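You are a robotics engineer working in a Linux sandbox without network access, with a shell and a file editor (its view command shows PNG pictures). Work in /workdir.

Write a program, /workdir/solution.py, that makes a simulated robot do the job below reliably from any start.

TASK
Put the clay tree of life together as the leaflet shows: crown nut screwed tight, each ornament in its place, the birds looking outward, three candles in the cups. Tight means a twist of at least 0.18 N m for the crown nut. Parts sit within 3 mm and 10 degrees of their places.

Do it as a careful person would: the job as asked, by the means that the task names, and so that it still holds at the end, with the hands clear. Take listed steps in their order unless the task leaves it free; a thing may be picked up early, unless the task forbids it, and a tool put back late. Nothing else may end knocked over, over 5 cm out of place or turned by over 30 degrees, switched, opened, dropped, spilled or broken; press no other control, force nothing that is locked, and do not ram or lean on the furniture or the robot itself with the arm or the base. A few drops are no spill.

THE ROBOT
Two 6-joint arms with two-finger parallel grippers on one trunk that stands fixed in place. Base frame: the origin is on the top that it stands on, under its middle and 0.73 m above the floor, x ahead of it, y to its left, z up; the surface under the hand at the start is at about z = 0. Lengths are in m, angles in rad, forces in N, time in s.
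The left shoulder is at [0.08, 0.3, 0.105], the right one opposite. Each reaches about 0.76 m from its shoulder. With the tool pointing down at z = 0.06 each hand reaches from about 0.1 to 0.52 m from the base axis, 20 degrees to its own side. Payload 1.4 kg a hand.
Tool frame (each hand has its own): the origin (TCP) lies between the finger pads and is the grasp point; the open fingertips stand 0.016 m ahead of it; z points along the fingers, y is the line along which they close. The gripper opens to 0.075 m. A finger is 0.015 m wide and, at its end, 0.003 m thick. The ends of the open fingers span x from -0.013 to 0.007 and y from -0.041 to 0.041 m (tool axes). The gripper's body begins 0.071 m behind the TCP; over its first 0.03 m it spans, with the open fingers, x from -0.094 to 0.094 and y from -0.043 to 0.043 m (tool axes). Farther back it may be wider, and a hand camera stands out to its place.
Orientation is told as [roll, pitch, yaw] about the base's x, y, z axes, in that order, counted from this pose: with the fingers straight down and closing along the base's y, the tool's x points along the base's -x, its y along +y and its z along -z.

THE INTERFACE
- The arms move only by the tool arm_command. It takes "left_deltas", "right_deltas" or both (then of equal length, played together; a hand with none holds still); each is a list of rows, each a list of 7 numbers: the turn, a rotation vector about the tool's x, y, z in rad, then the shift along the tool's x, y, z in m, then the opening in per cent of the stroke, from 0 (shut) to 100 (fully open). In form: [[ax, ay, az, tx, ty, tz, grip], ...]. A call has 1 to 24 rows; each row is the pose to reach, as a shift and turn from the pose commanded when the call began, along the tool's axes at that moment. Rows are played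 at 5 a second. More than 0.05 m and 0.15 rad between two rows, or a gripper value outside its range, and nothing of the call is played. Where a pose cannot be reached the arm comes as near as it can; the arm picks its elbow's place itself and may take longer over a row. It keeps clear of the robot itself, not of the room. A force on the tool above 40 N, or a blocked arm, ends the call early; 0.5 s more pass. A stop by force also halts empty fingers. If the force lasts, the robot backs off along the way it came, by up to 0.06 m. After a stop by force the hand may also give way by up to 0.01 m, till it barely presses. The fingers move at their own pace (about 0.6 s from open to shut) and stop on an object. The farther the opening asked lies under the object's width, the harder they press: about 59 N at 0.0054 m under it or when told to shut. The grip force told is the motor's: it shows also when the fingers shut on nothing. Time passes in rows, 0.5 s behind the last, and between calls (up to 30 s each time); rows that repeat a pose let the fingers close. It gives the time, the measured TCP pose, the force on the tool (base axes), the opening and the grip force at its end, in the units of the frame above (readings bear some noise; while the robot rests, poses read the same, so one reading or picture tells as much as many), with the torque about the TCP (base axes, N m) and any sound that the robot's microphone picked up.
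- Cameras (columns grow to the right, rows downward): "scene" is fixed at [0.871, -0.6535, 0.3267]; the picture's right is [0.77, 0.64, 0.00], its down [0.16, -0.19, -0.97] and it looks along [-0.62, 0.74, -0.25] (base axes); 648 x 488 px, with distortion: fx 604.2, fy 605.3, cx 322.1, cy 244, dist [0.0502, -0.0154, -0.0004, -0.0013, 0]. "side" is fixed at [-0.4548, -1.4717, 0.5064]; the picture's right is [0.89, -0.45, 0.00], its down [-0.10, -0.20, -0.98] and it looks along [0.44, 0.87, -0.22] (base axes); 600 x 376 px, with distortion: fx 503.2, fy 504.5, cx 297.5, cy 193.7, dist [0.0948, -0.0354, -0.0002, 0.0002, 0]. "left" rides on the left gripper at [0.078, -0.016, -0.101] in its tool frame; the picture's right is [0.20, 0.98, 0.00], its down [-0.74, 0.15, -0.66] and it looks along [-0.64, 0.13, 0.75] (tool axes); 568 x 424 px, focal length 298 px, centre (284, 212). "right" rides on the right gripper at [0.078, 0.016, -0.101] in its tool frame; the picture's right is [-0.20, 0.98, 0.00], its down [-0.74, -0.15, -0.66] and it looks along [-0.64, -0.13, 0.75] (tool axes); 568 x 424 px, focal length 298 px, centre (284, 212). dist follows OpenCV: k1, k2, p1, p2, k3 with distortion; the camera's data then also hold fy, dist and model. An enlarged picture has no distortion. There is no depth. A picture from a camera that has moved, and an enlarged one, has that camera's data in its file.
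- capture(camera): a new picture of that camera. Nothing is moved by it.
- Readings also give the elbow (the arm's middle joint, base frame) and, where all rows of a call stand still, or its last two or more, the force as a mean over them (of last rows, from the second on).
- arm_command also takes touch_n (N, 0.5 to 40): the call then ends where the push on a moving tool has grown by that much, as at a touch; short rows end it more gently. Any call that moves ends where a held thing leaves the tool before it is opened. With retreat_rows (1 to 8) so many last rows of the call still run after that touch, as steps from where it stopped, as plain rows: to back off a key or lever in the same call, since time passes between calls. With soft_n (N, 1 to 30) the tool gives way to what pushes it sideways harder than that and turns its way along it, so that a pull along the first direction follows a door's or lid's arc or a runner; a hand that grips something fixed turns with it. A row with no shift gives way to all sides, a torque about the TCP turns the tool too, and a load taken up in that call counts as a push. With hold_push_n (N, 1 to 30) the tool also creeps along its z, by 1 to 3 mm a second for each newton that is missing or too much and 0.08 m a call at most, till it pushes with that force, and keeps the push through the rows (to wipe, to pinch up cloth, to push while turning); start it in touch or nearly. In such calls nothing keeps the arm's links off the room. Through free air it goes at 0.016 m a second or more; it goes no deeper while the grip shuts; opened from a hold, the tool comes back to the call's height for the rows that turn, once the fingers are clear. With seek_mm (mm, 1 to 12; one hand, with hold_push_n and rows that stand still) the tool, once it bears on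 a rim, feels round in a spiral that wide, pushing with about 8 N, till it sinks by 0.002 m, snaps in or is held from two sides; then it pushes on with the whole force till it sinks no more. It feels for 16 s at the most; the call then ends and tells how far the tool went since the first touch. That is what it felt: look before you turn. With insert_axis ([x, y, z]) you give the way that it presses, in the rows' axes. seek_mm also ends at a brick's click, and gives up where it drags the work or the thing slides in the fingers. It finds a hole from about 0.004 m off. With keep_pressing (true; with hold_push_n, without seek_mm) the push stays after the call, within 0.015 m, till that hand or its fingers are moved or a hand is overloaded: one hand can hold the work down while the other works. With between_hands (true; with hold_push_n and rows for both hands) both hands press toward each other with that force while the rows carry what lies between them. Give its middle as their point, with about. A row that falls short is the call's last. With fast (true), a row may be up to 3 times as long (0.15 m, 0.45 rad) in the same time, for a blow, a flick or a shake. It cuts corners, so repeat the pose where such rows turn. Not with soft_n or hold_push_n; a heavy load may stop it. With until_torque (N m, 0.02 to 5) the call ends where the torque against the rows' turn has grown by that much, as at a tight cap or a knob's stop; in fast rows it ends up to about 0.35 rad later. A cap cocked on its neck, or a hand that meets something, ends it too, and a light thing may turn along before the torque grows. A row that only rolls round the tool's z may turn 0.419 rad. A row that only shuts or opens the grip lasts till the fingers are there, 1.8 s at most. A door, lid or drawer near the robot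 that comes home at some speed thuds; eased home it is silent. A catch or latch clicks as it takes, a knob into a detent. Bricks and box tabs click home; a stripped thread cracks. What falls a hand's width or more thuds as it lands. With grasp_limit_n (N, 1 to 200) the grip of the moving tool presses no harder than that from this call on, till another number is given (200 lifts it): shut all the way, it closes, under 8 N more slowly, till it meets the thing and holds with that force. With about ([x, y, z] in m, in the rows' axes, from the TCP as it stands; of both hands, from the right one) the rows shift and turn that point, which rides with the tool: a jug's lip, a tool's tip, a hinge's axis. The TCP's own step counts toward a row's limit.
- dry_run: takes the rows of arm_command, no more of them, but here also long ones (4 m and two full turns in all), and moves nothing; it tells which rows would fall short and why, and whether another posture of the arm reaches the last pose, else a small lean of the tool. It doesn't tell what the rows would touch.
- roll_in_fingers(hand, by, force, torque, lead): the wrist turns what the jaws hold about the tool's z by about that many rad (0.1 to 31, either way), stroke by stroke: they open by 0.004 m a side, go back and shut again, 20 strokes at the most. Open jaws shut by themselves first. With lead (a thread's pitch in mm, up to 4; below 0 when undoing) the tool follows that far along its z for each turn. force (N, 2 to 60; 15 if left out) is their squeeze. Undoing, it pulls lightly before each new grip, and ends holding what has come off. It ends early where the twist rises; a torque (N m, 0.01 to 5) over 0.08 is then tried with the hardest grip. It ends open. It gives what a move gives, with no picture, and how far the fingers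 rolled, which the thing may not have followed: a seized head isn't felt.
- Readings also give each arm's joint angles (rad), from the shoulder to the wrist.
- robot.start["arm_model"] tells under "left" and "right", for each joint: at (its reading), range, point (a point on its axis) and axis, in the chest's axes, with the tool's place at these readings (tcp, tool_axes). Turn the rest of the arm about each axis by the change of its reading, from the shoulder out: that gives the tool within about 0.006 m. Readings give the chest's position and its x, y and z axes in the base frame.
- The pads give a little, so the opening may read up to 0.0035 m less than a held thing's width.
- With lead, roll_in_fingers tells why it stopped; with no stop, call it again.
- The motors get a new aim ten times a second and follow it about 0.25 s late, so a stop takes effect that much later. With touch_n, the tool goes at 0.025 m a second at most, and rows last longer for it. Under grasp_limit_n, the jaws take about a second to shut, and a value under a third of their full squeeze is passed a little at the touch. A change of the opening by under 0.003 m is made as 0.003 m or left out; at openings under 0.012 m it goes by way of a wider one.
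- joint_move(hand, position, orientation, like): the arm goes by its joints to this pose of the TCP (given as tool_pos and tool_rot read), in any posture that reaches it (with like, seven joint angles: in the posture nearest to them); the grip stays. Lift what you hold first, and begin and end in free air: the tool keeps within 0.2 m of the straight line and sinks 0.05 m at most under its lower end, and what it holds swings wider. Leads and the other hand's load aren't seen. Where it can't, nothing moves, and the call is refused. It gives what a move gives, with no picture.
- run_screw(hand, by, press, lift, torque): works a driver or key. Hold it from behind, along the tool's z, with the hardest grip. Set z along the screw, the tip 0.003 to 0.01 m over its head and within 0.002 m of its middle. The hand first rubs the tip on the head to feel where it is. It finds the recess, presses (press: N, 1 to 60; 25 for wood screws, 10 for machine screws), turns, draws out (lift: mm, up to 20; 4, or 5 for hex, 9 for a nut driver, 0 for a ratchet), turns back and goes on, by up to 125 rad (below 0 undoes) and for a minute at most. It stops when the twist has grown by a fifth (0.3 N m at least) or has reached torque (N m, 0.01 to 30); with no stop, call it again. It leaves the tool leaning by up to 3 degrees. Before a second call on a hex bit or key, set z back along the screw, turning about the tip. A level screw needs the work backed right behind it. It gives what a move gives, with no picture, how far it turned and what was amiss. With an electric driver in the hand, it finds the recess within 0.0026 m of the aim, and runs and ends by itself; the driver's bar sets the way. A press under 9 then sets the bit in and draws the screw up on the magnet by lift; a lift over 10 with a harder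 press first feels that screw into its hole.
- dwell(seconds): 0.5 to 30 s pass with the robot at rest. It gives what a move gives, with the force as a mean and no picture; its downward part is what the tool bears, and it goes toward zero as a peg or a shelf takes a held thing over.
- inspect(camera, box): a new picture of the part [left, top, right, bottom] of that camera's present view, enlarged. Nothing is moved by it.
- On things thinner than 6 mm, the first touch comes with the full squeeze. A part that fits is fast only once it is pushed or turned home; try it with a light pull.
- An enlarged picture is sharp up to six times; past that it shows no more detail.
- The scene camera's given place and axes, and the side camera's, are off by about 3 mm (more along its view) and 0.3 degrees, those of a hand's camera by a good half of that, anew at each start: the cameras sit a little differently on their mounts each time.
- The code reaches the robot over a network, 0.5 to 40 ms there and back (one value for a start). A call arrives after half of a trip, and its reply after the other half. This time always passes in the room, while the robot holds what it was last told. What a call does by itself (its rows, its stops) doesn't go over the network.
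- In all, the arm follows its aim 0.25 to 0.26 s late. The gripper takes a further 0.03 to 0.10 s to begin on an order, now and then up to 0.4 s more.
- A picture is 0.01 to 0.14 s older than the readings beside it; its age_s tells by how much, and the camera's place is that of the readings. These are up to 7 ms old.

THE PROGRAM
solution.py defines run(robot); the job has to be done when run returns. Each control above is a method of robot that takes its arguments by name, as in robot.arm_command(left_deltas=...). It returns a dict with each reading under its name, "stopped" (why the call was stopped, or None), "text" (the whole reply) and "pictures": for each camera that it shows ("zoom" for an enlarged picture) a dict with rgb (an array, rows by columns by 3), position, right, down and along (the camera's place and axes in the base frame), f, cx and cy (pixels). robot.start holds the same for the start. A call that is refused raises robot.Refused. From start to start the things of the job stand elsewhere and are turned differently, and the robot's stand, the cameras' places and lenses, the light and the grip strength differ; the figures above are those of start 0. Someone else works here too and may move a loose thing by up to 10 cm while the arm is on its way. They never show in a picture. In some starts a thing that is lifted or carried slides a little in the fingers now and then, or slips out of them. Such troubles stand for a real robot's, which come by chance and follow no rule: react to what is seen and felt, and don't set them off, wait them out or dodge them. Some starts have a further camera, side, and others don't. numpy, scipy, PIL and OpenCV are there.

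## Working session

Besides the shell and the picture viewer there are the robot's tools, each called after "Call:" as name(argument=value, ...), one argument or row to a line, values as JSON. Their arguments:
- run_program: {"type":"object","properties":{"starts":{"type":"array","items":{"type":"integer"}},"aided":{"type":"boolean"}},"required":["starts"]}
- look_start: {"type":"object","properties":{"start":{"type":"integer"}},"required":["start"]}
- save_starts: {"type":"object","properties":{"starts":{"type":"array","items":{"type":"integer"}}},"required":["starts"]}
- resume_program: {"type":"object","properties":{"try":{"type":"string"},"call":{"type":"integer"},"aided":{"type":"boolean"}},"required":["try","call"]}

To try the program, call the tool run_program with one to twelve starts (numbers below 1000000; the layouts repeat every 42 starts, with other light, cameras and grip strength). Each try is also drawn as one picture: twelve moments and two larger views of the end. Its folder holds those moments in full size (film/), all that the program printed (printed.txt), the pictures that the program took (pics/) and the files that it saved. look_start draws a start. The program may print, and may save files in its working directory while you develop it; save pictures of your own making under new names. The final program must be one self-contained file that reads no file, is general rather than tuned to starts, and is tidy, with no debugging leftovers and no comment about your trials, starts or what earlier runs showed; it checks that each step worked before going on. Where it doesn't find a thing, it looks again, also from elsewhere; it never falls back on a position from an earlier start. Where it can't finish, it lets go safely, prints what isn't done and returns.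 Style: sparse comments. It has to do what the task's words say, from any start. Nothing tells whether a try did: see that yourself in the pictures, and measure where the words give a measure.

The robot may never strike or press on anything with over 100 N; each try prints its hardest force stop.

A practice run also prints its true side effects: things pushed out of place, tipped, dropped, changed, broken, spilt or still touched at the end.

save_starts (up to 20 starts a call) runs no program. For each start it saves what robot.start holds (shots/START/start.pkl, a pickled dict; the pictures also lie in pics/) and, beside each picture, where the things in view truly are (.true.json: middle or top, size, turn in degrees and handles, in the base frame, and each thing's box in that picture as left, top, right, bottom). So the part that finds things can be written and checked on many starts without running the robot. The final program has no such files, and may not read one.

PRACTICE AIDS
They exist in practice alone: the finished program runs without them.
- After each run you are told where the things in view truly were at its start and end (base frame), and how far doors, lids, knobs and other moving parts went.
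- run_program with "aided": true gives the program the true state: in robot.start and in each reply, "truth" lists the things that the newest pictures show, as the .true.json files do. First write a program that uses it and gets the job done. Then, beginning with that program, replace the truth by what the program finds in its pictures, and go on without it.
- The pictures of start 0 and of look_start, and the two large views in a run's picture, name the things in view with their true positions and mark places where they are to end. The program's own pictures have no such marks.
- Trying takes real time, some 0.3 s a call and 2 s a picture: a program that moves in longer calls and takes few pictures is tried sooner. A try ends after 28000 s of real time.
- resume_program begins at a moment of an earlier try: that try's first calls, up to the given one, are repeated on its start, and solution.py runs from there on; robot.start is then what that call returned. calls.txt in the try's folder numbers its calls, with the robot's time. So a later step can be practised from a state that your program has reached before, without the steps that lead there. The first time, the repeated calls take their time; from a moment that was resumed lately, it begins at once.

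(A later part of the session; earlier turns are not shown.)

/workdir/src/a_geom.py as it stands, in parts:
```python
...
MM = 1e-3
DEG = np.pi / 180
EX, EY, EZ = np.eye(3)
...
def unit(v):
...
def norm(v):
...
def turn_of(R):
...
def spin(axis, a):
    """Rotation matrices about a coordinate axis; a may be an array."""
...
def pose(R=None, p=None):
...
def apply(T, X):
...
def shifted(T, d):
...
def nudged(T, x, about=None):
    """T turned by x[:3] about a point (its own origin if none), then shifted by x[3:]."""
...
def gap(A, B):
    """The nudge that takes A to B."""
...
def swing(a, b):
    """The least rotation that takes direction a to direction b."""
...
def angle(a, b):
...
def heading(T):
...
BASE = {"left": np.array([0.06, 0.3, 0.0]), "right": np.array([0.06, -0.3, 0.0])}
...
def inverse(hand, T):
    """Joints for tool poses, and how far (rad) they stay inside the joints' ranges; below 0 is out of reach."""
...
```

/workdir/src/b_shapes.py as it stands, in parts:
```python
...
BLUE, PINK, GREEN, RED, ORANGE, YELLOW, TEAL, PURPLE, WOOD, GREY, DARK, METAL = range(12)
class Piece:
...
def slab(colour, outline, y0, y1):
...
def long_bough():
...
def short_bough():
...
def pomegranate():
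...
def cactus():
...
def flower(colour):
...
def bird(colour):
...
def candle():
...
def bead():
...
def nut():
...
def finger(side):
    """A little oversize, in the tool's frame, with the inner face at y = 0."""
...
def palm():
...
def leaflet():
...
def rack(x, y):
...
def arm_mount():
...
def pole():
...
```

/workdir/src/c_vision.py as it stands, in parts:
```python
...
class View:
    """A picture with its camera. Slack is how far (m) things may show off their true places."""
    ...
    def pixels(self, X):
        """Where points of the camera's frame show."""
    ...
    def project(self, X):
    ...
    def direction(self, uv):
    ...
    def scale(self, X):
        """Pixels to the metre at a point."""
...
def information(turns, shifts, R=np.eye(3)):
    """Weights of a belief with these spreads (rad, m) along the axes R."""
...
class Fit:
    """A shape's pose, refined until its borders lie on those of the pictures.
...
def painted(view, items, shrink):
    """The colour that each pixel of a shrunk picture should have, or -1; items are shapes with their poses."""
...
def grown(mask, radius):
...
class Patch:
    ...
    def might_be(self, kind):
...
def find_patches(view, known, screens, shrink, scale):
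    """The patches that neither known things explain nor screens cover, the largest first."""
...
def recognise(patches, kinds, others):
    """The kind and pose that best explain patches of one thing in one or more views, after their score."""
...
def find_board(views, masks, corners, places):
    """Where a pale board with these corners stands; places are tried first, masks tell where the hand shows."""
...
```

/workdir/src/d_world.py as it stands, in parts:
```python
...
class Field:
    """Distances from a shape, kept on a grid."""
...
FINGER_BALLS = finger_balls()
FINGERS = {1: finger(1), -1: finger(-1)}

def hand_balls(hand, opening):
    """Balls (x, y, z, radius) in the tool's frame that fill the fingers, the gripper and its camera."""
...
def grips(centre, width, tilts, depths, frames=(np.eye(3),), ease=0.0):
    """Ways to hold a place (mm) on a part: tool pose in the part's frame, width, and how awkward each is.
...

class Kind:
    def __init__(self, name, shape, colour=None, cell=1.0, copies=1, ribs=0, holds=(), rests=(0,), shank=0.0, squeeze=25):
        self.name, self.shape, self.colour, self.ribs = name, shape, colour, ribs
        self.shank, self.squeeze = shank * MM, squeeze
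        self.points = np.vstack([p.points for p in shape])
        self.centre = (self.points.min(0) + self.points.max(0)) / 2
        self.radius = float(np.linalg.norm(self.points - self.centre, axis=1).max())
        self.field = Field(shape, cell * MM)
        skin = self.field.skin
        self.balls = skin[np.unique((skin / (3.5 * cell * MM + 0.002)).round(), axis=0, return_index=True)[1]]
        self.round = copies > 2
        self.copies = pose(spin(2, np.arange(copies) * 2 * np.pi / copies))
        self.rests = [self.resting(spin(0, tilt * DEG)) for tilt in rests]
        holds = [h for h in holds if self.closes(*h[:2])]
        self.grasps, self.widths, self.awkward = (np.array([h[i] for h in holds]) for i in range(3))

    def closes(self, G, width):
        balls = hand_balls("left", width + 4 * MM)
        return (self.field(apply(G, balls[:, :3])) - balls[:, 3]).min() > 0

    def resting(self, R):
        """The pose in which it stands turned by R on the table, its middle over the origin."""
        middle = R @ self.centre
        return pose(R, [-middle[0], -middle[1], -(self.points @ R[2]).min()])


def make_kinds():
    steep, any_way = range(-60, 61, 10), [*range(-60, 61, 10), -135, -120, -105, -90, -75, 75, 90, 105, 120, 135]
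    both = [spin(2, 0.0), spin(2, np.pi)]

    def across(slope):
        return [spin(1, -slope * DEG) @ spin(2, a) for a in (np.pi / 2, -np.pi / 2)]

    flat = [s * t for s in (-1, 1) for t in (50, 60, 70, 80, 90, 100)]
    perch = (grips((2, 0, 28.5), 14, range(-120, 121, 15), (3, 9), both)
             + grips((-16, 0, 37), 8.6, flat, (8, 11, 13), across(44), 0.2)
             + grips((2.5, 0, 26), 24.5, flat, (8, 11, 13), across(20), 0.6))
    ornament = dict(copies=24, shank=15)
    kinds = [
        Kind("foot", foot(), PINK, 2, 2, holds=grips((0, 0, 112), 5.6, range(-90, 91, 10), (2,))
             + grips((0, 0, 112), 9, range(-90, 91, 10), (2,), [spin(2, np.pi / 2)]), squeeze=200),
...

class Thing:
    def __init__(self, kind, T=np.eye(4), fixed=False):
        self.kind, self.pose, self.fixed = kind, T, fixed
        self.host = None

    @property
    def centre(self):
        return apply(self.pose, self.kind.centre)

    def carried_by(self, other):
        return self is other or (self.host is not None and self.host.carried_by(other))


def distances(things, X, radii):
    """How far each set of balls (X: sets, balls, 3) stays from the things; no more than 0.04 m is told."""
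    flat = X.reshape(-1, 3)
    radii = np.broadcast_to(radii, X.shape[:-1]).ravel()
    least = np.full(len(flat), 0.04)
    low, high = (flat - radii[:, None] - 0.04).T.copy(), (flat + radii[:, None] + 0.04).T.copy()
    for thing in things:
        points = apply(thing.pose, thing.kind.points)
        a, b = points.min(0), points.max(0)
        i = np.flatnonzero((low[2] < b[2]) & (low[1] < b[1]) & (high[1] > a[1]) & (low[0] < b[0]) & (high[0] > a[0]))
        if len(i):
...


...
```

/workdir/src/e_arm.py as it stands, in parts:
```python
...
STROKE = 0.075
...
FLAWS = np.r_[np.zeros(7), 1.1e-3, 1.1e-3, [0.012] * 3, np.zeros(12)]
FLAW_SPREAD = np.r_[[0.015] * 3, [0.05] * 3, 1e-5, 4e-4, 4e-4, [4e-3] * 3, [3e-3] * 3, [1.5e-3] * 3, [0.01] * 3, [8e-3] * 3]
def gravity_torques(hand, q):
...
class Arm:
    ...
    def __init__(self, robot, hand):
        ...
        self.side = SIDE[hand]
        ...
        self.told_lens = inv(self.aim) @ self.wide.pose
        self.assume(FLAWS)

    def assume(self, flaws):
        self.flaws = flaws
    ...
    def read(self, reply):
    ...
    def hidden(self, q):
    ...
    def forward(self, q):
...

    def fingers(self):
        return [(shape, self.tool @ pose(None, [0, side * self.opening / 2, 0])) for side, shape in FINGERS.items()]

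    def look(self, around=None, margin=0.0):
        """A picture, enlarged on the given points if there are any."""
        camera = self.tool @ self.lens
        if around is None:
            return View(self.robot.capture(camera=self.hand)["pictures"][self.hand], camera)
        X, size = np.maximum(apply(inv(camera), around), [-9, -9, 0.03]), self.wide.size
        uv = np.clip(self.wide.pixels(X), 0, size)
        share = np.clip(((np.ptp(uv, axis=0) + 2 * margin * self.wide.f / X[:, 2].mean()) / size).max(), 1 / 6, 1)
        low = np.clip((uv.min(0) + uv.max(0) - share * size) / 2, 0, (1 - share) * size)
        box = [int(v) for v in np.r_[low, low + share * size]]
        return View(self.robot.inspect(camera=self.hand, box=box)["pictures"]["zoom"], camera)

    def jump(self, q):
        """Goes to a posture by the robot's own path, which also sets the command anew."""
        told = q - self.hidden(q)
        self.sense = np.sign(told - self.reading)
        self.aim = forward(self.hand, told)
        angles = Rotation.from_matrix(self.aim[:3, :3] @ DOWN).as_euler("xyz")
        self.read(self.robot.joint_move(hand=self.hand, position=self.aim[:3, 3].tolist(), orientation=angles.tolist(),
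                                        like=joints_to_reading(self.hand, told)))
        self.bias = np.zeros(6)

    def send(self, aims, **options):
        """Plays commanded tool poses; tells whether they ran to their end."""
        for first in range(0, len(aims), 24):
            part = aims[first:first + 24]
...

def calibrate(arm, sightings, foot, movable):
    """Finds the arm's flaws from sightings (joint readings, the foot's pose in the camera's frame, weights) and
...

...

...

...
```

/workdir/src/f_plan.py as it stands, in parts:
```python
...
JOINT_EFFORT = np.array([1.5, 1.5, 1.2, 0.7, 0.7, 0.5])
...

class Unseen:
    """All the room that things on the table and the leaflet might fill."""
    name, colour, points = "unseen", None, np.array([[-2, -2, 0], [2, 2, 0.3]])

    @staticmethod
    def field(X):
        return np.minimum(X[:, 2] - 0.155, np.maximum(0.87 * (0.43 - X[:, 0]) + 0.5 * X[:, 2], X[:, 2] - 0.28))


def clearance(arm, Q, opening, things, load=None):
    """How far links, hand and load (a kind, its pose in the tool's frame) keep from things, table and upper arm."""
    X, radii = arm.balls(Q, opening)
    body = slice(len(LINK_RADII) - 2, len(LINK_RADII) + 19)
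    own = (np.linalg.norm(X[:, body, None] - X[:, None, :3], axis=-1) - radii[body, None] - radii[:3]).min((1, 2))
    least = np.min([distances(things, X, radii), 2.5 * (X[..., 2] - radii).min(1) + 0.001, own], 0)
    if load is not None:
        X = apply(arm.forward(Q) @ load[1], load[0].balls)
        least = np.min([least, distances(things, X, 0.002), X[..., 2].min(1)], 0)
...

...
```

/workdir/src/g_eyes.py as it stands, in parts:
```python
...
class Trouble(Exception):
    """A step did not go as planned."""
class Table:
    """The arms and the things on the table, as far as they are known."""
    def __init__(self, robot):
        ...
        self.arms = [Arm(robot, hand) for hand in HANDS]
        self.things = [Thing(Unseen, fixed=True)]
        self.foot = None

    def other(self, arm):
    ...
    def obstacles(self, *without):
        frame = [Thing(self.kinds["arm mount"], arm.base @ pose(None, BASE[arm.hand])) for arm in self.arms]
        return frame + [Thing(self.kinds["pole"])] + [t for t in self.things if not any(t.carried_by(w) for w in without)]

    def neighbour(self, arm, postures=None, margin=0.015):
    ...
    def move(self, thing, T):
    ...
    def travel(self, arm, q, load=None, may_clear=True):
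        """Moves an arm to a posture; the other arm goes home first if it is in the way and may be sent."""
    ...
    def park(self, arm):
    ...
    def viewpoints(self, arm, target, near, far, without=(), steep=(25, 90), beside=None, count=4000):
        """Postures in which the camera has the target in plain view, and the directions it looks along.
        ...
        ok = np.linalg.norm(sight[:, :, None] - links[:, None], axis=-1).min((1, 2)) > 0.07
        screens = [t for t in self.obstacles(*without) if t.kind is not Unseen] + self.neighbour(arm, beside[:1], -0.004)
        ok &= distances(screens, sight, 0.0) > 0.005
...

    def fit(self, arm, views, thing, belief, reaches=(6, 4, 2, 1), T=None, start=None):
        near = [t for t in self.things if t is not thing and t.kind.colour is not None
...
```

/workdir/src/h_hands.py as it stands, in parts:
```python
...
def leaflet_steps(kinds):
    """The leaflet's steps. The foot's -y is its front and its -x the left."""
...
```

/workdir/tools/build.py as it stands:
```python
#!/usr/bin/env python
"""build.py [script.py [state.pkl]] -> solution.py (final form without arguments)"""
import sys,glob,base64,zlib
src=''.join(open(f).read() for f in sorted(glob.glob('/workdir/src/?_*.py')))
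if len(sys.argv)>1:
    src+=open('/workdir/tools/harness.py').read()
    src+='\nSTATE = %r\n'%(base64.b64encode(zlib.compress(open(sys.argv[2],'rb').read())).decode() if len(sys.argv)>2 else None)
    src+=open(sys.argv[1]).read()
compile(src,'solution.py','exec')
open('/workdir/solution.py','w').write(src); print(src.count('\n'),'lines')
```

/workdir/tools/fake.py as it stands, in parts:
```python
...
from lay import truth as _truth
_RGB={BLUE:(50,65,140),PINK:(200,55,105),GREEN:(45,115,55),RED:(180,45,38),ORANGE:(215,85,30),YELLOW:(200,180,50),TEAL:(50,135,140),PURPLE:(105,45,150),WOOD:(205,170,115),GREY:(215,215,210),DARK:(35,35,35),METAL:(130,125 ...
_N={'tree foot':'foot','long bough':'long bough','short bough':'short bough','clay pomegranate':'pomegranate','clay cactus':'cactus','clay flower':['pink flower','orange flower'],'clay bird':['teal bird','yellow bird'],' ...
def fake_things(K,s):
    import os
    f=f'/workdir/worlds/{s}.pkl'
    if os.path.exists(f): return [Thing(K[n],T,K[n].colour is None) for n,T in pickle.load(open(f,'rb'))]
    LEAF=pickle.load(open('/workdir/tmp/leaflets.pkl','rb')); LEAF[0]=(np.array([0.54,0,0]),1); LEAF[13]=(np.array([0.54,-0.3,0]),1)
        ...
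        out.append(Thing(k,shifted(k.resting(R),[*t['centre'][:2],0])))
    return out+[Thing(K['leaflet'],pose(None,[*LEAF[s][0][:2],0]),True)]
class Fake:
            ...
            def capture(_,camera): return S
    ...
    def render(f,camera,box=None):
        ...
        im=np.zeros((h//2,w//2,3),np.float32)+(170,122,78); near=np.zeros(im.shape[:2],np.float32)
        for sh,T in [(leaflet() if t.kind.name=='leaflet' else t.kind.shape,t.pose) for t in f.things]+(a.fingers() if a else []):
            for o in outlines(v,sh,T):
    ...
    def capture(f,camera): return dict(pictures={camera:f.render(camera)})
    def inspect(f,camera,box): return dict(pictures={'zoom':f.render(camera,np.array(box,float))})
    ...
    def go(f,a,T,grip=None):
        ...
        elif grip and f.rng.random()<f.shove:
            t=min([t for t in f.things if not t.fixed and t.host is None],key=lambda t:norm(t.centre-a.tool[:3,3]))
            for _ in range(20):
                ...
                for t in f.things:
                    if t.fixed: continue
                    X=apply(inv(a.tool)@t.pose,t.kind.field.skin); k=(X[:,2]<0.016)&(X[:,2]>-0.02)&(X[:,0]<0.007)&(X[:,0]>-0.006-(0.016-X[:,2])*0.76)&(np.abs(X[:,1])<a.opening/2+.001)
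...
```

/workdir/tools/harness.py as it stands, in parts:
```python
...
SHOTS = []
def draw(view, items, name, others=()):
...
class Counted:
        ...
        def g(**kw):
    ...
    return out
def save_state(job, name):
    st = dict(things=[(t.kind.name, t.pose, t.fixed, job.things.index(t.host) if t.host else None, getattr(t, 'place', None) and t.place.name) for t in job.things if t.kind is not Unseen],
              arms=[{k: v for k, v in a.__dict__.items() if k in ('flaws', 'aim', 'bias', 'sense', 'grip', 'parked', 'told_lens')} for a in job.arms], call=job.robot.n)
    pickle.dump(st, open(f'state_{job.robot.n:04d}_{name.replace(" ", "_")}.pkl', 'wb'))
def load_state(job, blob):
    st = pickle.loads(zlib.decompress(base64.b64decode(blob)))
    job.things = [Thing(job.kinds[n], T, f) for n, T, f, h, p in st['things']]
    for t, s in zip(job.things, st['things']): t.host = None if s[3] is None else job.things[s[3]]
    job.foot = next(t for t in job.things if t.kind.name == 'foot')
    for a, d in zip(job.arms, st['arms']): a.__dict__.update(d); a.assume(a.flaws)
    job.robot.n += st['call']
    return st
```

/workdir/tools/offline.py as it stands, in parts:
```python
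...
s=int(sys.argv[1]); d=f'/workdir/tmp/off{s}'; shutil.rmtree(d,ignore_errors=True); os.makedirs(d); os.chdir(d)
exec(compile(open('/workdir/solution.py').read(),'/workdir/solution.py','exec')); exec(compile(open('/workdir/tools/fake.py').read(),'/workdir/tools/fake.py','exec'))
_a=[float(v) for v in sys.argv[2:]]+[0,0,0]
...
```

```bash
cd /workdir; python - <<'E'
s=open('src/d_world.py').read()
i=s.index('class Kind:'); j=s.index('class Thing:')
s=s[:i]+'''class Kind:
    """A sort of thing. Copies are its turns about z that look alike; rests and leans are the tilts (degrees) at which
    it may lie, leans only by chance; shank is the length (mm) that goes into its host."""

    def __init__(self, name, shape, colour=None, cell=1.0, copies=1, holds=(), rests=(0,), leans=(), shank=0.0, squeeze=25):
        self.name, self.shape, self.colour = name, shape, colour
        self.shank, self.squeeze = shank * MM, squeeze
        self.points = np.vstack([p.points for p in shape])
        self.centre = (self.points.min(0) + self.points.max(0)) / 2
        self.radius = float(np.linalg.norm(self.points - self.centre, axis=1).max())
        self.field = Field(shape, cell * MM)
        skin = self.field.skin
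        self.area = 0.27 * len(skin) * (cell * MM) ** 2
        self.balls = skin[np.unique((skin / (3.5 * cell * MM + 0.002)).round(), axis=0, return_index=True)[1]]
        self.round = copies > 2
        self.copies = pose(spin(2, np.arange(copies) * 2 * np.pi / copies))
        self.rests = [self.resting(spin(0, tilt * DEG)) for tilt in rests]
        self.attitudes = [self.resting(spin(2, yaw * DEG) @ spin(0, tilt * DEG)) for tilt in (*rests, *leans)
                          for yaw in range(0, 360 if tilt % 180 else 360 // copies, 15)]
        holds = [h for h in holds if self.closes(*h[:2])]
        self.grasps, self.widths, self.awkward = (np.array([h[i] for h in holds]) for i in range(3))

    def closes(self, G, width):
        balls = hand_balls("left", width + 4 * MM)
        return (self.field(apply(G, balls[:, :3])) - balls[:, 3]).min() > 0

    def resting(self, R):
        """The pose in which it stands turned by R on the table, its middle over the origin."""
        middle = R @ self.centre
        return pose(R, [-middle[0], -middle[1], -(self.points @ R[2]).min()])

    def apart(self, A, B):
        """The angle between two attitudes, as far as they can be told apart."""
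        if self.round:
            return angle(A[:3, 2], B[:3, 2])
        return min(norm(gap(A @ copy, B)[:3]) for copy in self.copies)

    def settled(self, T):
        """A measured pose made level and set on the table, where it nearly is so."""
        up, middle = T[2, :3], apply(T, self.centre)
        for rest in self.rests:
            true = rest[2, :3]
            if self.round:
                true = spin(2, np.arctan2(up[1], up[0]) - np.arctan2(true[1], true[0])) @ true
            if angle(true, up) < min(0.25, 0.007 / self.radius):
                T = nudged(T, np.r_[turn_of(swing(T[:3, :3] @ true, EZ)), 0, 0, 0], middle)
        low = apply(T, self.points)[:, 2].min()
        return shifted(T, -low * EZ) if low < 0.004 else T


def make_kinds():
    steep, any_way = range(-60, 61, 10), [*range(-60, 61, 10), -135, -120, -105, -90, -75, 75, 90, 105, 120, 135]
    both = [spin(2, 0.0), spin(2, np.pi)]

    def across(slope):
        return [spin(1, -slope * DEG) @ spin(2, a) for a in (np.pi / 2, -np.pi / 2)]

    flat = [s * t for s in (-1, 1) for t in (50, 60, 70, 80, 90, 100)]
    perch = (grips((2, 0, 28.5), 14, range(-120, 121, 15), (3, 9), both)
             + grips((-16, 0, 37), 8.6, flat, (8, 11, 13), across(44), 0.2)
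             + grips((2.5, 0, 26), 24.5, flat, (8, 11, 13), across(20), 0.6))
    ornament = dict(copies=24, shank=15)
    kinds = [
        Kind("foot", foot(), BLUE, 2, 2, holds=grips((0, 0, 112), 5.6, range(-90, 91, 10), (2,))
             + grips((0, 0, 112), 9, range(-90, 91, 10), (2,), [spin(2, np.pi / 2)]), squeeze=200),
        Kind("long bough", long_bough(), BLUE, 1.5, 2, leans=(90,), squeeze=200,
             holds=grips((48, 0, 31), 7, steep, (4,)) + grips((-48, 0, 31), 7, steep, (4,), ease=0.4)),
        Kind("short bough", short_bough(), BLUE, 1, 2, leans=(90,), holds=grips((0, 0, 14), 33.2, steep, (5, 9)), squeeze=40),
        Kind("bead", bead(), ORANGE, copies=24, holds=grips((0, 0, 21), 34, any_way, (2, 8)), rests=(0, 90)),
        Kind("crown nut", nut(), YELLOW, copies=24, holds=grips((0, 0, 25), 30, any_way, (2, 8)), rests=(0, 90, 180), shank=10),
        Kind("candle", candle(), PURPLE, copies=24, rests=(0, 90), shank=16,
             holds=grips((0, 0, 46), 18, any_way, (3, 8, 11)) + grips((0, 0, 34), 18, steep, (3, 8, 11), ease=0.1)),
        Kind("pomegranate", pomegranate(), RED, holds=grips((0, 0, 26.6), 28, any_way, (3, 8)), rests=(0, 68), leans=(95, 146), **ornament),
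        Kind("cactus", cactus(), GREEN, holds=grips((0, 0, 33), 24.5, any_way, (3, 8)), rests=(0, 91), leans=(128,), **ornament)]
    for name, colour in (("pink flower", PINK), ("orange flower", ORANGE)):
        kinds.append(Kind(name, flower(colour), colour, holds=grips((0, 0, 26.7), 29.5, any_way, (3, 8)),
                          rests=(0, 59, 93, 180), leans=(160,), **ornament))
    for name, colour in (("teal bird", TEAL), ("yellow bird", YELLOW)):
        kinds.append(Kind(name, bird(colour), colour, holds=perch, rests=(90, -90), leans=(0, 65, -65, 115, -115), shank=15))
    kinds += [Kind("leaflet", leaflet(), cell=4), Kind("pin rack", rack(60, 115), cell=2), Kind("candle rack", rack(30, 85), cell=2),
              Kind("arm mount", arm_mount(), cell=3), Kind("pole", pole(), cell=4)]
    return {kind.name: kind for kind in kinds}


'''+s[j:]
s=s.replace('''    def __init__(self, kind, T=np.eye(4), fixed=False):
        self.kind, self.pose, self.fixed = kind, T, fixed
        self.host = None
''','''    """A thing on the table or on its host; one that was seen only once keeps that patch."""

    def __init__(self, kind, T=np.eye(4), glimpse=None):
        self.kind, self.pose, self.glimpse = kind, T, glimpse
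        self.host = None

    @property
    def points(self):
        return apply(self.pose, self.kind.points)
''')
s=s.replace("        points = apply(thing.pose, thing.kind.points)\n        a, b = points.min(0), points.max(0)\n","        a, b = thing.points.min(0), thing.points.max(0)\n")
s=s.replace("FINGERS = {1: finger(1), -1: finger(-1)}","HAND = {1: finger(1), -1: finger(-1), 0: palm()}")
open('src/d_world.py','w').write(s)

s=open('src/e_arm.py').read()
s=s.replace('''    def fingers(self):
        return [(shape, self.tool @ pose(None, [0, side * self.opening / 2, 0])) for side, shape in FINGERS.items()]
''','''    def fingers(self, tool=None):
        tool = self.tool if tool is None else tool
        return [(shape, tool @ pose(None, [0, side * self.opening / 2, 0])) for side, shape in HAND.items()]
''')
i=s.index('    def look('); j=s.index('    def jump(')
s=s[:i]+'''    def look(self, around=None, margin=0.0):
        """A picture, enlarged on the given points if there are any."""
        if around is None:
            view = View(self.robot.capture(camera=self.hand)["pictures"][self.hand])
        else:
            X, size = np.maximum(apply(inv(self.tool @ self.lens), around), [-9, -9, 0.03]), self.wide.size
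            uv = np.clip(self.wide.pixels(X), 0, size)
            share = np.clip(((np.ptp(uv, axis=0) + 2 * margin * self.wide.f / X[:, 2].mean()) / size).max(), 1 / 6, 1)
            low = np.clip((uv.min(0) + uv.max(0) - share * size) / 2, 0, (1 - share) * size)
            box = [int(v) for v in np.r_[low, low + share * size]]
            view = View(self.robot.inspect(camera=self.hand, box=box)["pictures"]["zoom"])
        self.reading = inverse(self.hand, view.pose @ inv(self.told_lens))[0]
        view.pose = self.camera(self.reading)
        return view

    def camera(self, reading):
        return self.forward(reading + self.hidden(reading)) @ self.lens

    def has_in_view(self, cameras, X):
        """Which points each camera pose shows from near by, clear of the open hand and of the picture's edges."""
        local = apply(inv(cameras), X)
        at = np.clip(self.wide.pixels(local), 0, self.wide.size - 1).astype(int)
        return self.window[at[..., 1], at[..., 0]] & (local[..., 2] > 0.1) & (np.linalg.norm(local, axis=-1) < 0.58)

'''+s[j:]
s=s.replace('''        self.assume(FLAWS)

    def assume''','''        self.screen = painted(self.wide, self.fingers(self.aim), 1) >= 0
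        self.window = ~grown(np.pad(self.screen[1:-1, 1:-1], 1, constant_values=True), 26)
        self.sightings = []
        self.assume(FLAWS)

    def assume''')
i=s.index('def calibrate(')
s=s[:i]+'''def calibrate(arm, foot, movable):
    """Finds the arm's flaws from its sightings (joint readings, the foot's pose in the camera's frame, weights, and where
    the foot stood, None if where it is now). Returns the foot's pose, which may shift only if it is movable."""
    readings, seen, weights, stood = zip(*arm.sightings)
    readings, middle = np.array(readings), pose(None, foot.kind.centre)
    torques, seen = gravity_torques(arm.hand, readings), np.array(seen) @ middle
    whitening = np.swapaxes(np.linalg.cholesky(inv(inv(weights) + inv(information(2.5e-3, 6e-4)))), 1, 2)
    spread = np.r_[FLAW_SPREAD, np.array([0.3, 0.05, 0.05]) * (1 if movable else 1e-4)]

    def placed(x):
        return nudged(foot.pose, np.r_[0, 0, x[24:], 0])

    def misses(y):
        x = y * spread
        arm.assume(FLAWS + x[:24])
        found = arm.forward(readings + arm.flaws[:6] + arm.flaws[6:12] * torques) @ arm.lens @ seen
        true = np.array([placed(x) if T is None else T for T in stood]) @ middle
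        off = np.c_[Rotation.from_matrix((found @ inv(true))[:, :3, :3]).as_rotvec(), (found - true)[:, :3, 3]]
        off = (whitening @ off[..., None])[..., 0]
        return np.r_[(off / (1 + (off ** 2).sum(1, keepdims=True) / 40) ** 0.25).ravel(), y]

    y = least_squares(misses, np.r_[(arm.flaws - FLAWS) / FLAW_SPREAD, 0, 0, 0], max_nfev=15).x
    misses(y)
    return placed(y * spread)
'''
open('src/e_arm.py','w').write(s)

s=open('src/f_plan.py').read()
i=s.index('class Unseen:'); j=s.index('def clearance')
s=s[:i]+'''class Unseen:
    """The room that unknown things might fill: all of it at first, then only what lies round the kit."""
    name, colour, points = "unseen", None, np.array([[-2, -2, 0], [2, 2, 0.3]])

    def __init__(self, kit=None):
        self.edges = None if kit is None else ConvexHull(kit[:, :2]).equations

    def beyond(self, X):
        return (X[..., :2] @ self.edges[:, :2].T + self.edges[:, 2]).max(-1)

    def field(self, X):
        if self.edges is None:
            return np.minimum(X[:, 2] - 0.155, np.maximum(0.87 * (0.43 - X[:, 0]) + 0.5 * X[:, 2], X[:, 2] - 0.28))
        return np.maximum(0.8 * X[:, 2] + 0.6 * (0.06 - self.beyond(X)), X[:, 2] - 0.3)


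'''+s[j:]
open('src/f_plan.py','w').write(s)

s=open('src/g_eyes.py').read()
s=s.replace('''        self.things = [Thing(Unseen, fixed=True)]
        self.foot = None
''','''        self.things, self.fixtures, self.unseen = [], [], Thing(Unseen())
        self.foot = None
''')
s=s.replace('''        return frame + [Thing(self.kinds["pole"])] + [t for t in self.things if not any(t.carried_by(w) for w in without)]
''','''        frame += [Thing(self.kinds["pole"]), self.unseen]
        return frame + self.fixtures + [t for t in self.things if not any(t.carried_by(w) for w in without)]
''')
s=s.replace("if t.kind is not Unseen]","if t is not self.unseen]")
i=s.index('    def fit(')
s=s[:i]+'''    def around(self, point, radius, without=None):
        """Shapes and poses of the parts near a point."""
        return [(t.kind.shape, t.pose) for t in self.things if t is not without and norm(t.centre - point) < t.kind.radius + radius]

    def fit(self, views, thing, belief, hands, reaches=(6, 4, 2, 1), start=None):
        if thing.kind.round:
            belief, axis = belief.copy(), thing.pose[:3, 2]
            belief[:3, :3] = inv(inv(belief[:3, :3]) + 0.05 * np.outer(axis, axis))
        others = self.around(thing.centre, thing.kind.radius + 0.08, thing) + hands
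        return Fit(views, thing.kind, thing.pose, belief, others, reaches, start)

    def visit(self, arm, q):
        arm.grip = STROKE
        try:
            self.travel(arm, q)
        except Trouble:
            return False
        return True

    def learn(self, arm, movable, count):
        """Learns the arm's flaws by looking at the foot from many sides."""
        foot, visited, wanted = self.foot, [], len(arm.sightings) + count
        self.park(self.other(arm))
        for _ in range(2 * count):
            Q = np.vstack([self.viewpoints(arm, foot.centre, 0.2, far, [foot], (20, 90))[0] for far in (0.3, 0.45, 0.7)])
            if len(arm.sightings) == wanted or not len(Q):
                break
            distance = np.linalg.norm((arm.forward(Q) @ arm.lens)[:, :3, 3] - foot.centre, axis=1)
            merit = -4 * distance - 0.15 * np.linalg.norm((Q - arm.q) * JOINT_EFFORT, axis=1)
            if visited:
                merit += cdist(Q * [2, 1, 1, 1.3, 1.3, 0.6], np.array(visited) * [2, 1, 1, 1.3, 1.3, 0.6]).min(1)
            visited.append(Q[np.argmax(merit)])
            if self.visit(arm, visited[-1]):
                view = arm.look(foot.points, 0.01 if len(arm.sightings) > 1 else 0.05)
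                fit = self.fit([view], foot, information(0.12, 0.04), arm.fingers(), (35, 25, 16, 10, 6, 4, 2, 1))
                if fit.score > 0.45:
                    arm.sightings.append([arm.reading, inv(view.pose) @ fit.pose, fit.weights, None])
                    self.move(foot, calibrate(arm, foot, movable))
        return len(arm.sightings) >= 4

    def learn_both(self, count):
        arms = sorted(self.arms, key=lambda arm: norm(BASE[arm.hand] - self.foot.centre))
        learnt = [self.learn(arm, arm is arms[0], count) for arm in arms]
        for sighting in arms[0].sightings + arms[1].sightings:
            sighting[3] = self.foot.pose if sighting[3] is None else sighting[3]
        if not all(learnt):
            raise Trouble("the foot could not be seen well enough")

    # ------------------------------------------------------------ searching

    def patches(self, arm, view, shrink, point, without=None):
        screens = arm.fingers() + [(t.kind.shape, t.pose) for t in self.fixtures if t.kind.name == "leaflet"]
        view.slack = 0.0015 if arm.sightings else 0.01
        return find_patches(view, self.around(point, 2, without), screens, shrink, view.scale(point))

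    def close_up(self, arm, points, kinds, without=None):
        """The patch that might be one of the kinds, in an enlarged picture of these points."""
        view, middle = arm.look(points, 0.022), (points.min(0) + points.max(0)) / 2
        reach = (0.5 * np.ptp(points, axis=0).max() + 0.015) * view.scale(middle)
        found = [(norm(p.middle - view.project(middle)), p) for p in self.patches(arm, view, 4, middle, without)
                 if any(p.might_be(k) for k in kinds)]
        return min([f for f in found if f[0] < reach], key=lambda f: f[0], default=(0, None))[1]

    def identify(self, arm, patch, kinds):
        """Adds the thing that a patch of a wide picture shows, if it is of one of the kinds."""
        rays = patch.view.direction(patch.pixels)
        points = patch.view.pose[:3, 3] + rays * norm(patch.point - patch.view.pose[:3, 3])
        patch = self.close_up(arm, points, kinds)
        if patch:
            others = self.around(patch.point, 0.2) + arm.fingers()
            score, kind, T = recognise([patch], [k for k in kinds if patch.might_be(k)], others)
            if score > 0.55 and distances(self.things, apply(T, kind.balls)[None], 0.0)[0] > 0:
                self.things.append(Thing(kind, kind.settled(T), patch))
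                return self.things[-1]

    def confirm(self, arm, thing):
        """Holds a second view against the first. A thing that it does not bear out is forgotten."""
        first, score = thing.glimpse, 0
        second = self.close_up(arm, thing.points, [thing.kind], thing)
        if second:
            kinds = [k for k in self.kinds.values() if k.colour is not None and first.might_be(k) and second.might_be(k)]
            score, kind, T = recognise([first, second], kinds, self.around(thing.centre, 0.2, thing))
        if score > 0.6:
            thing.kind, thing.pose, thing.glimpse = kind, kind.settled(T), None
        else:
            self.things.remove(thing)

    def missing(self, kit, sure):
        """The kinds of which the table has too few."""
        found = [t.kind for t in self.things if not (sure and t.glimpse)]
        return [kind for kind in dict.fromkeys(kit) if found.count(kind) < kit.count(kind)]

    def next_view(self, X, worth, before):
        """Goes where most of the points' worth is in view; before holds the directions they were seen along."""
        best = (0, None, None)
        for arm in self.arms:
            chance = worth * (np.linalg.norm(X - BASE[arm.hand], axis=1) < 0.62) + 1e-9
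            for target in self.rng.choice(X, 3, p=chance / chance.sum()):
                Q = self.viewpoints(arm, target, 0.25, 0.5, self.things, (45, 90), count=2000)[0][:80]
                if len(Q):
                    gain = self.shows(arm, arm.forward(Q) @ arm.lens, X, before) @ worth
                    gain = gain / (2.5 + np.linalg.norm((Q - arm.q) * JOINT_EFFORT, axis=1))
                    best = max(best, (gain.max(), arm, Q[np.argmax(gain)]), key=lambda b: b[0])
        return best[1] if best[1] and self.visit(*best[1:]) else None

    @staticmethod
    def shows(arm, cameras, X, before):
        rays = unit(X - cameras[..., None, :3, 3])
        return arm.has_in_view(cameras, X) & (rays[..., 2] < -0.6) & ((rays * before).sum(-1) < 0.92)

    def search(self, kit, near, spread):
        """Looks over the table, beginning round a point, till every part of the kit is seen from two sides."""
        cells = np.mgrid[0.02:0.68:0.03, -0.75:0.68:0.03, 0.015:0.02].reshape(3, -1).T
        cells = cells[distances([t for t in self.fixtures if t.kind.name == "leaflet"], cells[:, None], 0.0) > 0.005]
        worth = 1 / (1 + (np.linalg.norm(cells - near, axis=1) / spread) ** 4)
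        for _ in range(40):
            if not self.missing(kit, True):
                break
            unsure = [t for t in self.things if t.glimpse]
            X = np.vstack([cells] + [t.centre for t in unsure])
            before = np.vstack([0 * cells] + [t.glimpse.view.direction(t.glimpse.middle) for t in unsure])
            share = worth / worth.max() * (1 if self.missing(kit, False) else 0.01)
            arm = self.next_view(X, np.r_[share, np.full(len(unsure), 12)], before)
            if arm is None:
                continue
            view = arm.look()
            shown = self.shows(arm, view.pose, X, before)
            sight = X[:, None] + np.linspace(0.03, 0.5, 16)[:, None] * (view.pose[:3, 3] - X[:, None])
            worth *= np.where(shown, np.where(distances(self.things + self.fixtures, sight, 0.0) > 0.008, 0.02, 0.4), 1)[:len(cells)]
            for k, thing in enumerate(unsure, len(cells)):
                if shown[k] and distances([t for t in self.things if t is not thing], sight[k:k + 1], 0.0)[0] > 0.008:
                    self.confirm(arm, thing)
            for patch in self.patches(arm, view, 1, np.r_[view.pose[:2, 3], 0]):
                kinds, away = [k for k in self.missing(kit, True) if patch.might_be(k)], np.linalg.norm(cells - patch.point, axis=1)
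                if kinds and away.min() < 0.04:
                    plain = self.shows(arm, view.pose, patch.point[None], 0)[0]
                    if not (plain and self.identify(arm, patch, kinds)):
                        worth[np.argmin(away)] += (1 if plain else 8) * worth.max()
        return not self.missing(kit, False)

    def survey(self, kit):
        """Finds the foot, learns the arms by it, then finds the fixtures and the parts."""
        glances, foot = [], self.kinds["foot"]
        for arm in self.arms:
            arm.jump(arm.home)
        spots = itertools.cycle([(0.22, 0.08), (0.42, 0.1), (0.32, 0.34), (0.2, 0.5), (0.42, 0.4), (0.15, 0.2)])
        while len(glances) < 6 or not self.foot:
            if len(glances) > 20:
                raise Trouble("the foot is not to be found")
            x, y = next(spots)
            for arm in self.arms:
                Q, rays = self.viewpoints(arm, np.array([x, y * arm.side, 0]), 0.3, 0.5, self.things, (50, 90))
                if len(Q):
                    self.visit(arm, Q[np.argmin(np.linalg.norm((Q - arm.q) * JOINT_EFFORT, axis=1) + 2 * rays[:, 2])])
                view = arm.look()
                glances.append((arm, arm.reading, view))
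                for patch in self.patches(arm, view, 1, np.array([x, y * arm.side, 0])):
                    if not self.foot and patch.might_be(foot) and patch.area > 0.4 * foot.area:
                        self.foot = self.identify(arm, patch, [foot])
        self.foot.glimpse = None
        self.learn_both(6)
        for arm, reading, view in glances:
            view.pose = arm.camera(reading)
        self.find_fixtures([g[2] for g in glances], [g[0].screen for g in glances])
        self.search(kit, self.foot.centre, 0.45)
        self.unseen = Thing(Unseen(np.vstack([t.points for t in self.obstacles() if t is not self.unseen])))

    def find_fixtures(self, views, masks):
        places = pose(None, np.zeros(3)) + 0 * pose(None)
        for name in ("leaflet", "pin rack", "candle rack"):
            kind = self.kinds[name]
            (x0, y0, _), (x1, y1, top) = kind.points.min(0), kind.points.max(0)
            far, low = (0.15, 0.002) if name == "leaflet" else (x1, top)
            corners = np.array([(x0, y0, low), (x0, y1, low), (far, y1, top), (far, y0, top)])
            spots = np.mgrid[0.1:0.66:0.009, -0.7:0.6:0.009, 0:1].reshape(3, -1).T
            spots = spots[distances(self.things + self.fixtures, spots[:, None] + corners / 2 - [0, 0, 0.003], 0.0) > 0.005]
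            score, T = find_board(views, masks, corners, pose(np.tile(np.eye(3), (len(spots), 1, 1)), spots))
            if score > 0.3:
                self.fixtures.append(Thing(kind, T))
'''
s=s.replace("        places = pose(None, np.zeros(3)) + 0 * pose(None)\n","")
open('src/g_eyes.py','w').write(s)
E
cat > tmp/k1.py <<'E'
exec(open('/workdir/tools/dev.py').read())
import time; t=time.time(); K=make_kinds(); print(time.time()-t)
for k in K.values():
    if k.colour is not None:
        v=View(dict(rgb=np.zeros((400,400,3)),right=[1,0,0],down=[0,-1,0],along=[0,0,-1],position=[0,0,1.],f=1000,cx=200,cy=200))
        a=[((lambda c:(c>=0)&(c<WOOD))(painted(v,[(k.shape,T)],1))).sum() for T in k.attitudes]
        print(k.name,round(k.area*1e6),min(a),max(a),len(k.attitudes),len(k.grasps),round(k.radius,3))
E
python tmp/k1.py
```

```text
1.1914165019989014
foot 14370 17736 17763 12 38 0.104
long bough 9415 6053 9799 36 15 0.152
short bough 3377 2320 2936 36 26 0.063
bead 1669 1058 1331 25 46 0.023
crown nut 1346 778 1054 26 46 0.022
candle 1381 317 1356 25 108 0.035
pomegranate 958 670 728 73 46 0.023
cactus 1177 524 954 49 46 0.028
pink flower 903 493 703 74 46 0.02
orange flower 903 493 703 74 46 0.02
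teal bird 945 600 715 168 110 0.03
yellow bird 945 600 715 168 110 0.03
```

```bash
cd /workdir; python - <<'E'
s=open('tools/fake.py').read()
s=s.replace("return [Thing(K[n],T,K[n].colour is None) for n,T in","return [Thing(K[n],T) for n,T in")
s=s.replace("    return out+[Thing(K['leaflet'],pose(None,[*LEAF[s][0][:2],0]),True)]","    return out+[Thing(K['leaflet'],pose(None,[*LEAF[s][0][:2],0]))]")
s=s.replace("(leaflet() if t.kind.name=='leaflet' else t.kind.shape,t.pose)","([slab(GREY,[(0,2),(3,2),(151.5,259),(148.5,259)],-210.5,210.5)] if t.kind.name=='leaflet' else t.kind.shape,t.pose)")
s=s.replace("not t.fixed and","t.kind.colour is not None and").replace("if t.fixed: continue","if t.kind.colour is None: continue")
s=s.replace("(a.fingers() if a else [])","([(finger0(k),T) for k,(_,T) in zip((1,-1),a.fingers())]+a.fingers()[2:] if a else [])")
s=s.replace("def fake_things","""def finger0(side,_c={}):
    cuts = [(16, -5.5, 6, 2.2), (-16, -30, 8, 6.5), (-32, -44, 9.5, 12), (-50, -88, 12, 22), (-62, -94, 14, 28)]
    if side not in _c: _c[side]=[Piece(DARK, [(x, side * y, z) for z, x0, x1, thick in pair for x in (x0, x1) for y in (0, thick)]) for pair in zip(cuts, cuts[1:])]
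    return _c[side]
def fake_things""")
s=s.replace("WOOD:(205,170,115)","WOOD:(225,200,150)")
s=s.replace(".0514",".050").replace(".0774",".076").replace(".1134",".112").replace(".1394",".138").replace(".0219",".0215")
open('tools/fake.py','w').write(s)
s=open('tools/harness.py').read()
i=s.index('def save_state')
s=s[:i]+'''def save_state(job, name):
    st = dict(things=[(t.kind.name, t.pose, job.things.index(t.host) if t.host else None) for t in job.things],
              fixtures=[(t.kind.name, t.pose) for t in job.fixtures], edges=job.unseen.kind.edges,
              parts=[job.things.index(p.part) if p.part in job.things else None for p in getattr(job, 'steps', [])],
              arms=[{k: v for k, v in a.__dict__.items() if k in ('flaws', 'aim', 'bias', 'sense', 'grip', 'told_lens', 'sightings')} for a in job.arms], call=job.robot.n)
    pickle.dump(st, open(f'state_{job.robot.n:04d}_{name.replace(" ", "_")}.pkl', 'wb'))
def load_state(job, blob):
    st = pickle.loads(zlib.decompress(base64.b64decode(blob)))
    job.things = [Thing(job.kinds[n], T) for n, T, h in st['things']]; job.fixtures = [Thing(job.kinds[n], T) for n, T in st['fixtures']]
    job.unseen.kind.edges = st['edges']
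    for t, s in zip(job.things, st['things']): t.host = None if s[2] is None else job.things[s[2]]
    for p, k in zip(getattr(job, 'steps', []), st['parts']): p.part = None if k is None else job.things[k]
    job.foot = next(t for t in job.things if t.kind.name == 'foot')
    if hasattr(job, 'steps'): job.steps[0].part = job.foot
    for a, d in zip(job.arms, st['arms']): a.__dict__.update(d); a.assume(a.flaws)
    job.robot.n = st['call'] + 2
    return st
LOG = open('log.txt', 'w')
def log(*a): print(*a, file=LOG, flush=True)
RECS = []
_recognise = recognise
def recognise(patches, kinds, others):
    t = time.time(); r = _recognise(patches, kinds, others)
    score, kind, T = r
    name = f"rec{len(patches)} {kind.name if kind else None} {score:.2f}"
    if kind:
        draw(patches[-1].view, [(kind.shape, T)], name)
        log(len(SHOTS), name, apply(T, kind.centre) * 1e3, 'tilt', round(angle(T[:3, 2], EZ) / DEG), 'low', round(apply(T, kind.points)[:, 2].min() * 1e3, 1), [k.name for k in kinds], round(time.time() - t, 1))
    return r
_find_board = find_board
def find_board(views, masks, corners, places):
    t = time.time(); score, T = _find_board(views, masks, corners, places); log('board', corners[2] * 1e3, round(score, 2), T[:3, 3] * 1e3, round(heading(T) / DEG, 1), round(time.time() - t, 1))
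    if len(corners) and corners[2, 2] > 0.1: pickle.dump([(v.rgb.astype(np.uint8), v.pose, v.f, m) for v, m in zip(views, masks)], open('glances.pk', 'wb'))
    return score, T
'''
open('tools/harness.py','w').write(s)
E
cat > tmp/s1.py <<'E'
def run(robot):
    job = Table(Counted(robot)); t0 = time.time()
    kit = [p.kind for p in leaflet_steps(job.kinds)]
    _s = job.search
    def search(*a):
        save_state(job, 'learned'); log('learned', job.robot.t, time.time() - t0); return _s(*a)
    job.search = search
    job.survey(kit)
    save_state(job, 'surveyed')
    print('missing', [k.name for k in job.missing(kit, True)], len(job.things), len(job.fixtures), 't', job.robot.t, 'real', round(time.time() - t0))
E
python tools/build.py tmp/s1.py; python tools/offline.py 35; cat tmp/off35/log.txt
```

```text
1556 linesTraceback (most recent call last):
  File "/workdir/tools/offline.py", line 7, in <module>
    FAKE=Fake(s,make_kinds(),int(_a[0]),slip=_a[1],shove=_a[2]); _t=time.time()
  File "/workdir/tools/fake.py", line 34, in __init__
    f.start=f.reply(); f.start['pictures']={c:f.capture(c)['pictures'][c] for c in ('left','right','scene')}; f.start['truth']=_truth(s)
                                              ~~~~~~~~~^^^
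  File "/workdir/tools/fake.py", line 56, in capture
    def capture(f,camera): return dict(pictures={camera:f.render(camera)})
                                                        ~~~~~~~~^^^^^^^^
  File "/workdir/tools/fake.py", line 46, in render
    v=View(pic,true); rays=v.rays(np.stack(np.meshgrid(np.arange(w//2)+.5,np.arange(h//2)+.5),-1)).astype(np.float32)
TypeError: View.__init__() takes 2 positional arguments but 3 were given
```

```bash
cd /workdir; sed -i 's/v=View(pic,true); rays/v=View(pic); v.pose=true; rays/' tools/fake.py; python tools/offline.py 35; cat tmp/off35/log.txt
```

```text
1 rec1 foot 0.69 [300.6  -4.4  76.7] tilt 8 low -7.2 ['foot'] 0.2Traceback (most recent call last):
  File "/workdir/tools/offline.py", line 8, in <module>
    run(FAKE)
    ~~~^^^^^^
  File "/workdir/solution.py", line 1554, in run
    job.survey(kit)
    ~~~~~~~~~~^^^^^
  File "/workdir/solution.py", line 1418, in survey
    self.learn_both(6)
    ~~~~~~~~~~~~~~~^^^
  File "/workdir/solution.py", line 1304, in learn_both
    raise Trouble("the foot could not be seen well enough")
Trouble: the foot could not be seen well enough
```

```bash
cd /workdir; sed -i 's/if angle(true, up) < min(0.25, 0.007 \/ self.radius):/if angle(true, up) < 0.22:/' src/d_world.py
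sed -i 's/        self.foot.glimpse = None/        self.foot.pose, self.foot.glimpse = pose(spin(2, heading(self.foot.pose)), self.foot.centre * [1, 1, 0]), None/' src/g_eyes.py
python tools/build.py tmp/s1.py; python tools/offline.py 35; cat tmp/off35/log.txt
```

```text
1556 lines
missing [] 16 1 t 165.29999999999936 real 21
EVENTS []
HITS 0 []
start 35 sim 165 calls 54 pics 82 real 22
1 rec1 foot 0.69 [300.6  -4.4  76.7] tilt 8 low -7.2 ['foot'] 0.1
board [150. 211. 260.] 0.4 [524.  44.   0.] 0.0 0.4
board [ 60. 115.  20.] 0.2 [396. 275.   0.] -3.0 0.4
board [30. 85. 20.] 0.23 [509. 228.   0.] -2.1 0.4
learned 84.70000000000057 4.38346791267395
2 rec1 short bough 0.88 [ 436.6 -107.7   20.7] tilt 0 low -0.0 ['cactus', 'long bough', 'short bough'] 0.4
3 rec1 bead 0.94 [ 457.7 -272.6   18. ] tilt 0 low -0.1 ['pomegranate', 'orange flower', 'bead', 'crown nut', 'yellow bird'] 0.3
4 rec1 crown nut 0.94 [ 197.5 -130.3   17. ] tilt 0 low 0.0 ['orange flower', 'bead', 'crown nut', 'yellow bird'] 0.3
5 rec1 orange flower 0.90 [461.9 -13.5  17.7] tilt 0 low -0.0 ['pomegranate', 'orange flower', 'bead', 'crown nut', 'yellow bird'] 0.4
6 rec1 cactus 0.66 [338.8  62.4  20.7] tilt 130 low -0.4 ['cactus', 'teal bird'] 0.4
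7 rec2 short bough 0.87 [ 436.6 -108.    20.7] tilt 0 low -0.1 ['long bough', 'short bough', 'cactus'] 0.7
8 rec2 bead 0.94 [ 457.6 -272.6   18.3] tilt 0 low 0.3 ['bead', 'crown nut', 'pomegranate', 'orange flower', 'yellow bird'] 0.6
9 rec2 orange flower 0.89 [462.2 -13.7  17.8] tilt 0 low 0.1 ['bead', 'crown nut', 'pomegranate', 'orange flower', 'yellow bird'] 0.7
10 rec1 candle 0.93 [181.9  47.6  34. ] tilt 0 low -0.0 ['candle'] 0.1
11 rec1 cactus 0.67 [339.  -15.4  12.8] tilt 91 low 0.1 ['cactus', 'teal bird'] 0.4
12 rec2 crown nut 0.94 [ 197.7 -130.5   17.2] tilt 0 low 0.2 ['bead', 'crown nut', 'orange flower', 'yellow bird'] 0.6
13 rec2 candle 0.95 [181.7  47.4  33.6] tilt 0 low -0.4 ['short bough', 'candle'] 0.2
14 rec1 cactus 0.67 [257.8 -10.9  12.8] tilt 91 low 0.1 ['cactus', 'teal bird'] 0.4
15 rec1 long bough 0.83 [470.2 262.2  31.3] tilt 0 low -0.1 ['long bough'] 0.3
16 rec1 candle 0.93 [ 173.4 -384.4   34. ] tilt 0 low -0.0 ['candle'] 0.1
17 rec1 pink flower 0.91 [375.7 209.   17.7] tilt 0 low -0.0 ['pomegranate', 'pink flower'] 0.2
18 rec1 cactus 0.66 [345.5 -11.9  20.7] tilt 128 low -0.1 ['cactus', 'teal bird'] 0.3
19 rec2 long bough 0.64 [473.  256.6  26.7] tilt 1 low -4.8 ['foot', 'long bough', 'short bough'] 0.7
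20 rec2 pink flower 0.91 [375.8 209.3  17.3] tilt 0 low -0.4 ['pomegranate', 'pink flower'] 0.4
21 rec1 pomegranate 0.94 [262.1 423.9  22.1] tilt 0 low 0.1 ['pomegranate'] 0.1
22 rec2 pomegranate 0.94 [262.1 423.5  22.4] tilt 0 low 0.4 ['bead', 'pomegranate', 'pink flower', 'orange flower'] 0.5
23 rec1 cactus 0.94 [130.5 192.6  27.2] tilt 0 low 0.1 ['cactus', 'teal bird'] 0.3
24 rec1 yellow bird 0.88 [334.  453.8   7.2] tilt 90 low -0.0 ['yellow bird'] 0.2
25 rec2 yellow bird 0.89 [333.7 454.    7.4] tilt 90 low 0.2 ['bead', 'crown nut', 'orange flower', 'yellow bird'] 0.5
26 rec1 teal bird 0.19 [162.9 314.5  24. ] tilt 7 low 0.3 ['pomegranate', 'teal bird'] 0.2
27 rec2 cactus 0.94 [130.9 192.6  27.2] tilt 0 low 0.1 ['cactus', 'teal bird'] 0.7
28 rec1 pomegranate 0.92 [167.2 334.7  21.9] tilt 0 low -0.1 ['pomegranate'] 0.1
29 rec1 teal bird 0.82 [149.  312.4  12.8] tilt 90 low 5.6 ['cactus', 'teal bird'] 0.3
30 rec2 pomegranate 0.93 [167.3 334.7  21.6] tilt 0 low -0.4 ['bead', 'pomegranate', 'pink flower', 'orange flower'] 0.5
31 rec2 teal bird 0.85 [148.4 315.7   6.7] tilt 90 low -0.5 ['cactus', 'teal bird'] 0.5
32 rec1 cactus 0.91 [395.  343.9  27.1] tilt 0 low -0.0 ['cactus'] 0.2
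33 rec2 cactus 0.92 [395.  344.3  26.7] tilt 0 low -0.4 ['cactus', 'teal bird'] 0.6
34 rec1 candle 0.93 [ 551.5 -250.5   34. ] tilt 0 low -0.0 ['candle'] 0.0
35 rec2 candle 0.94 [ 551.7 -250.1   34. ] tilt 0 low 0.0 ['short bough', 'candle'] 0.2
36 rec2 candle 0.89 [ 173.6 -383.8   34.5] tilt 0 low 0.5 ['short bough', 'candle'] 0.2
```

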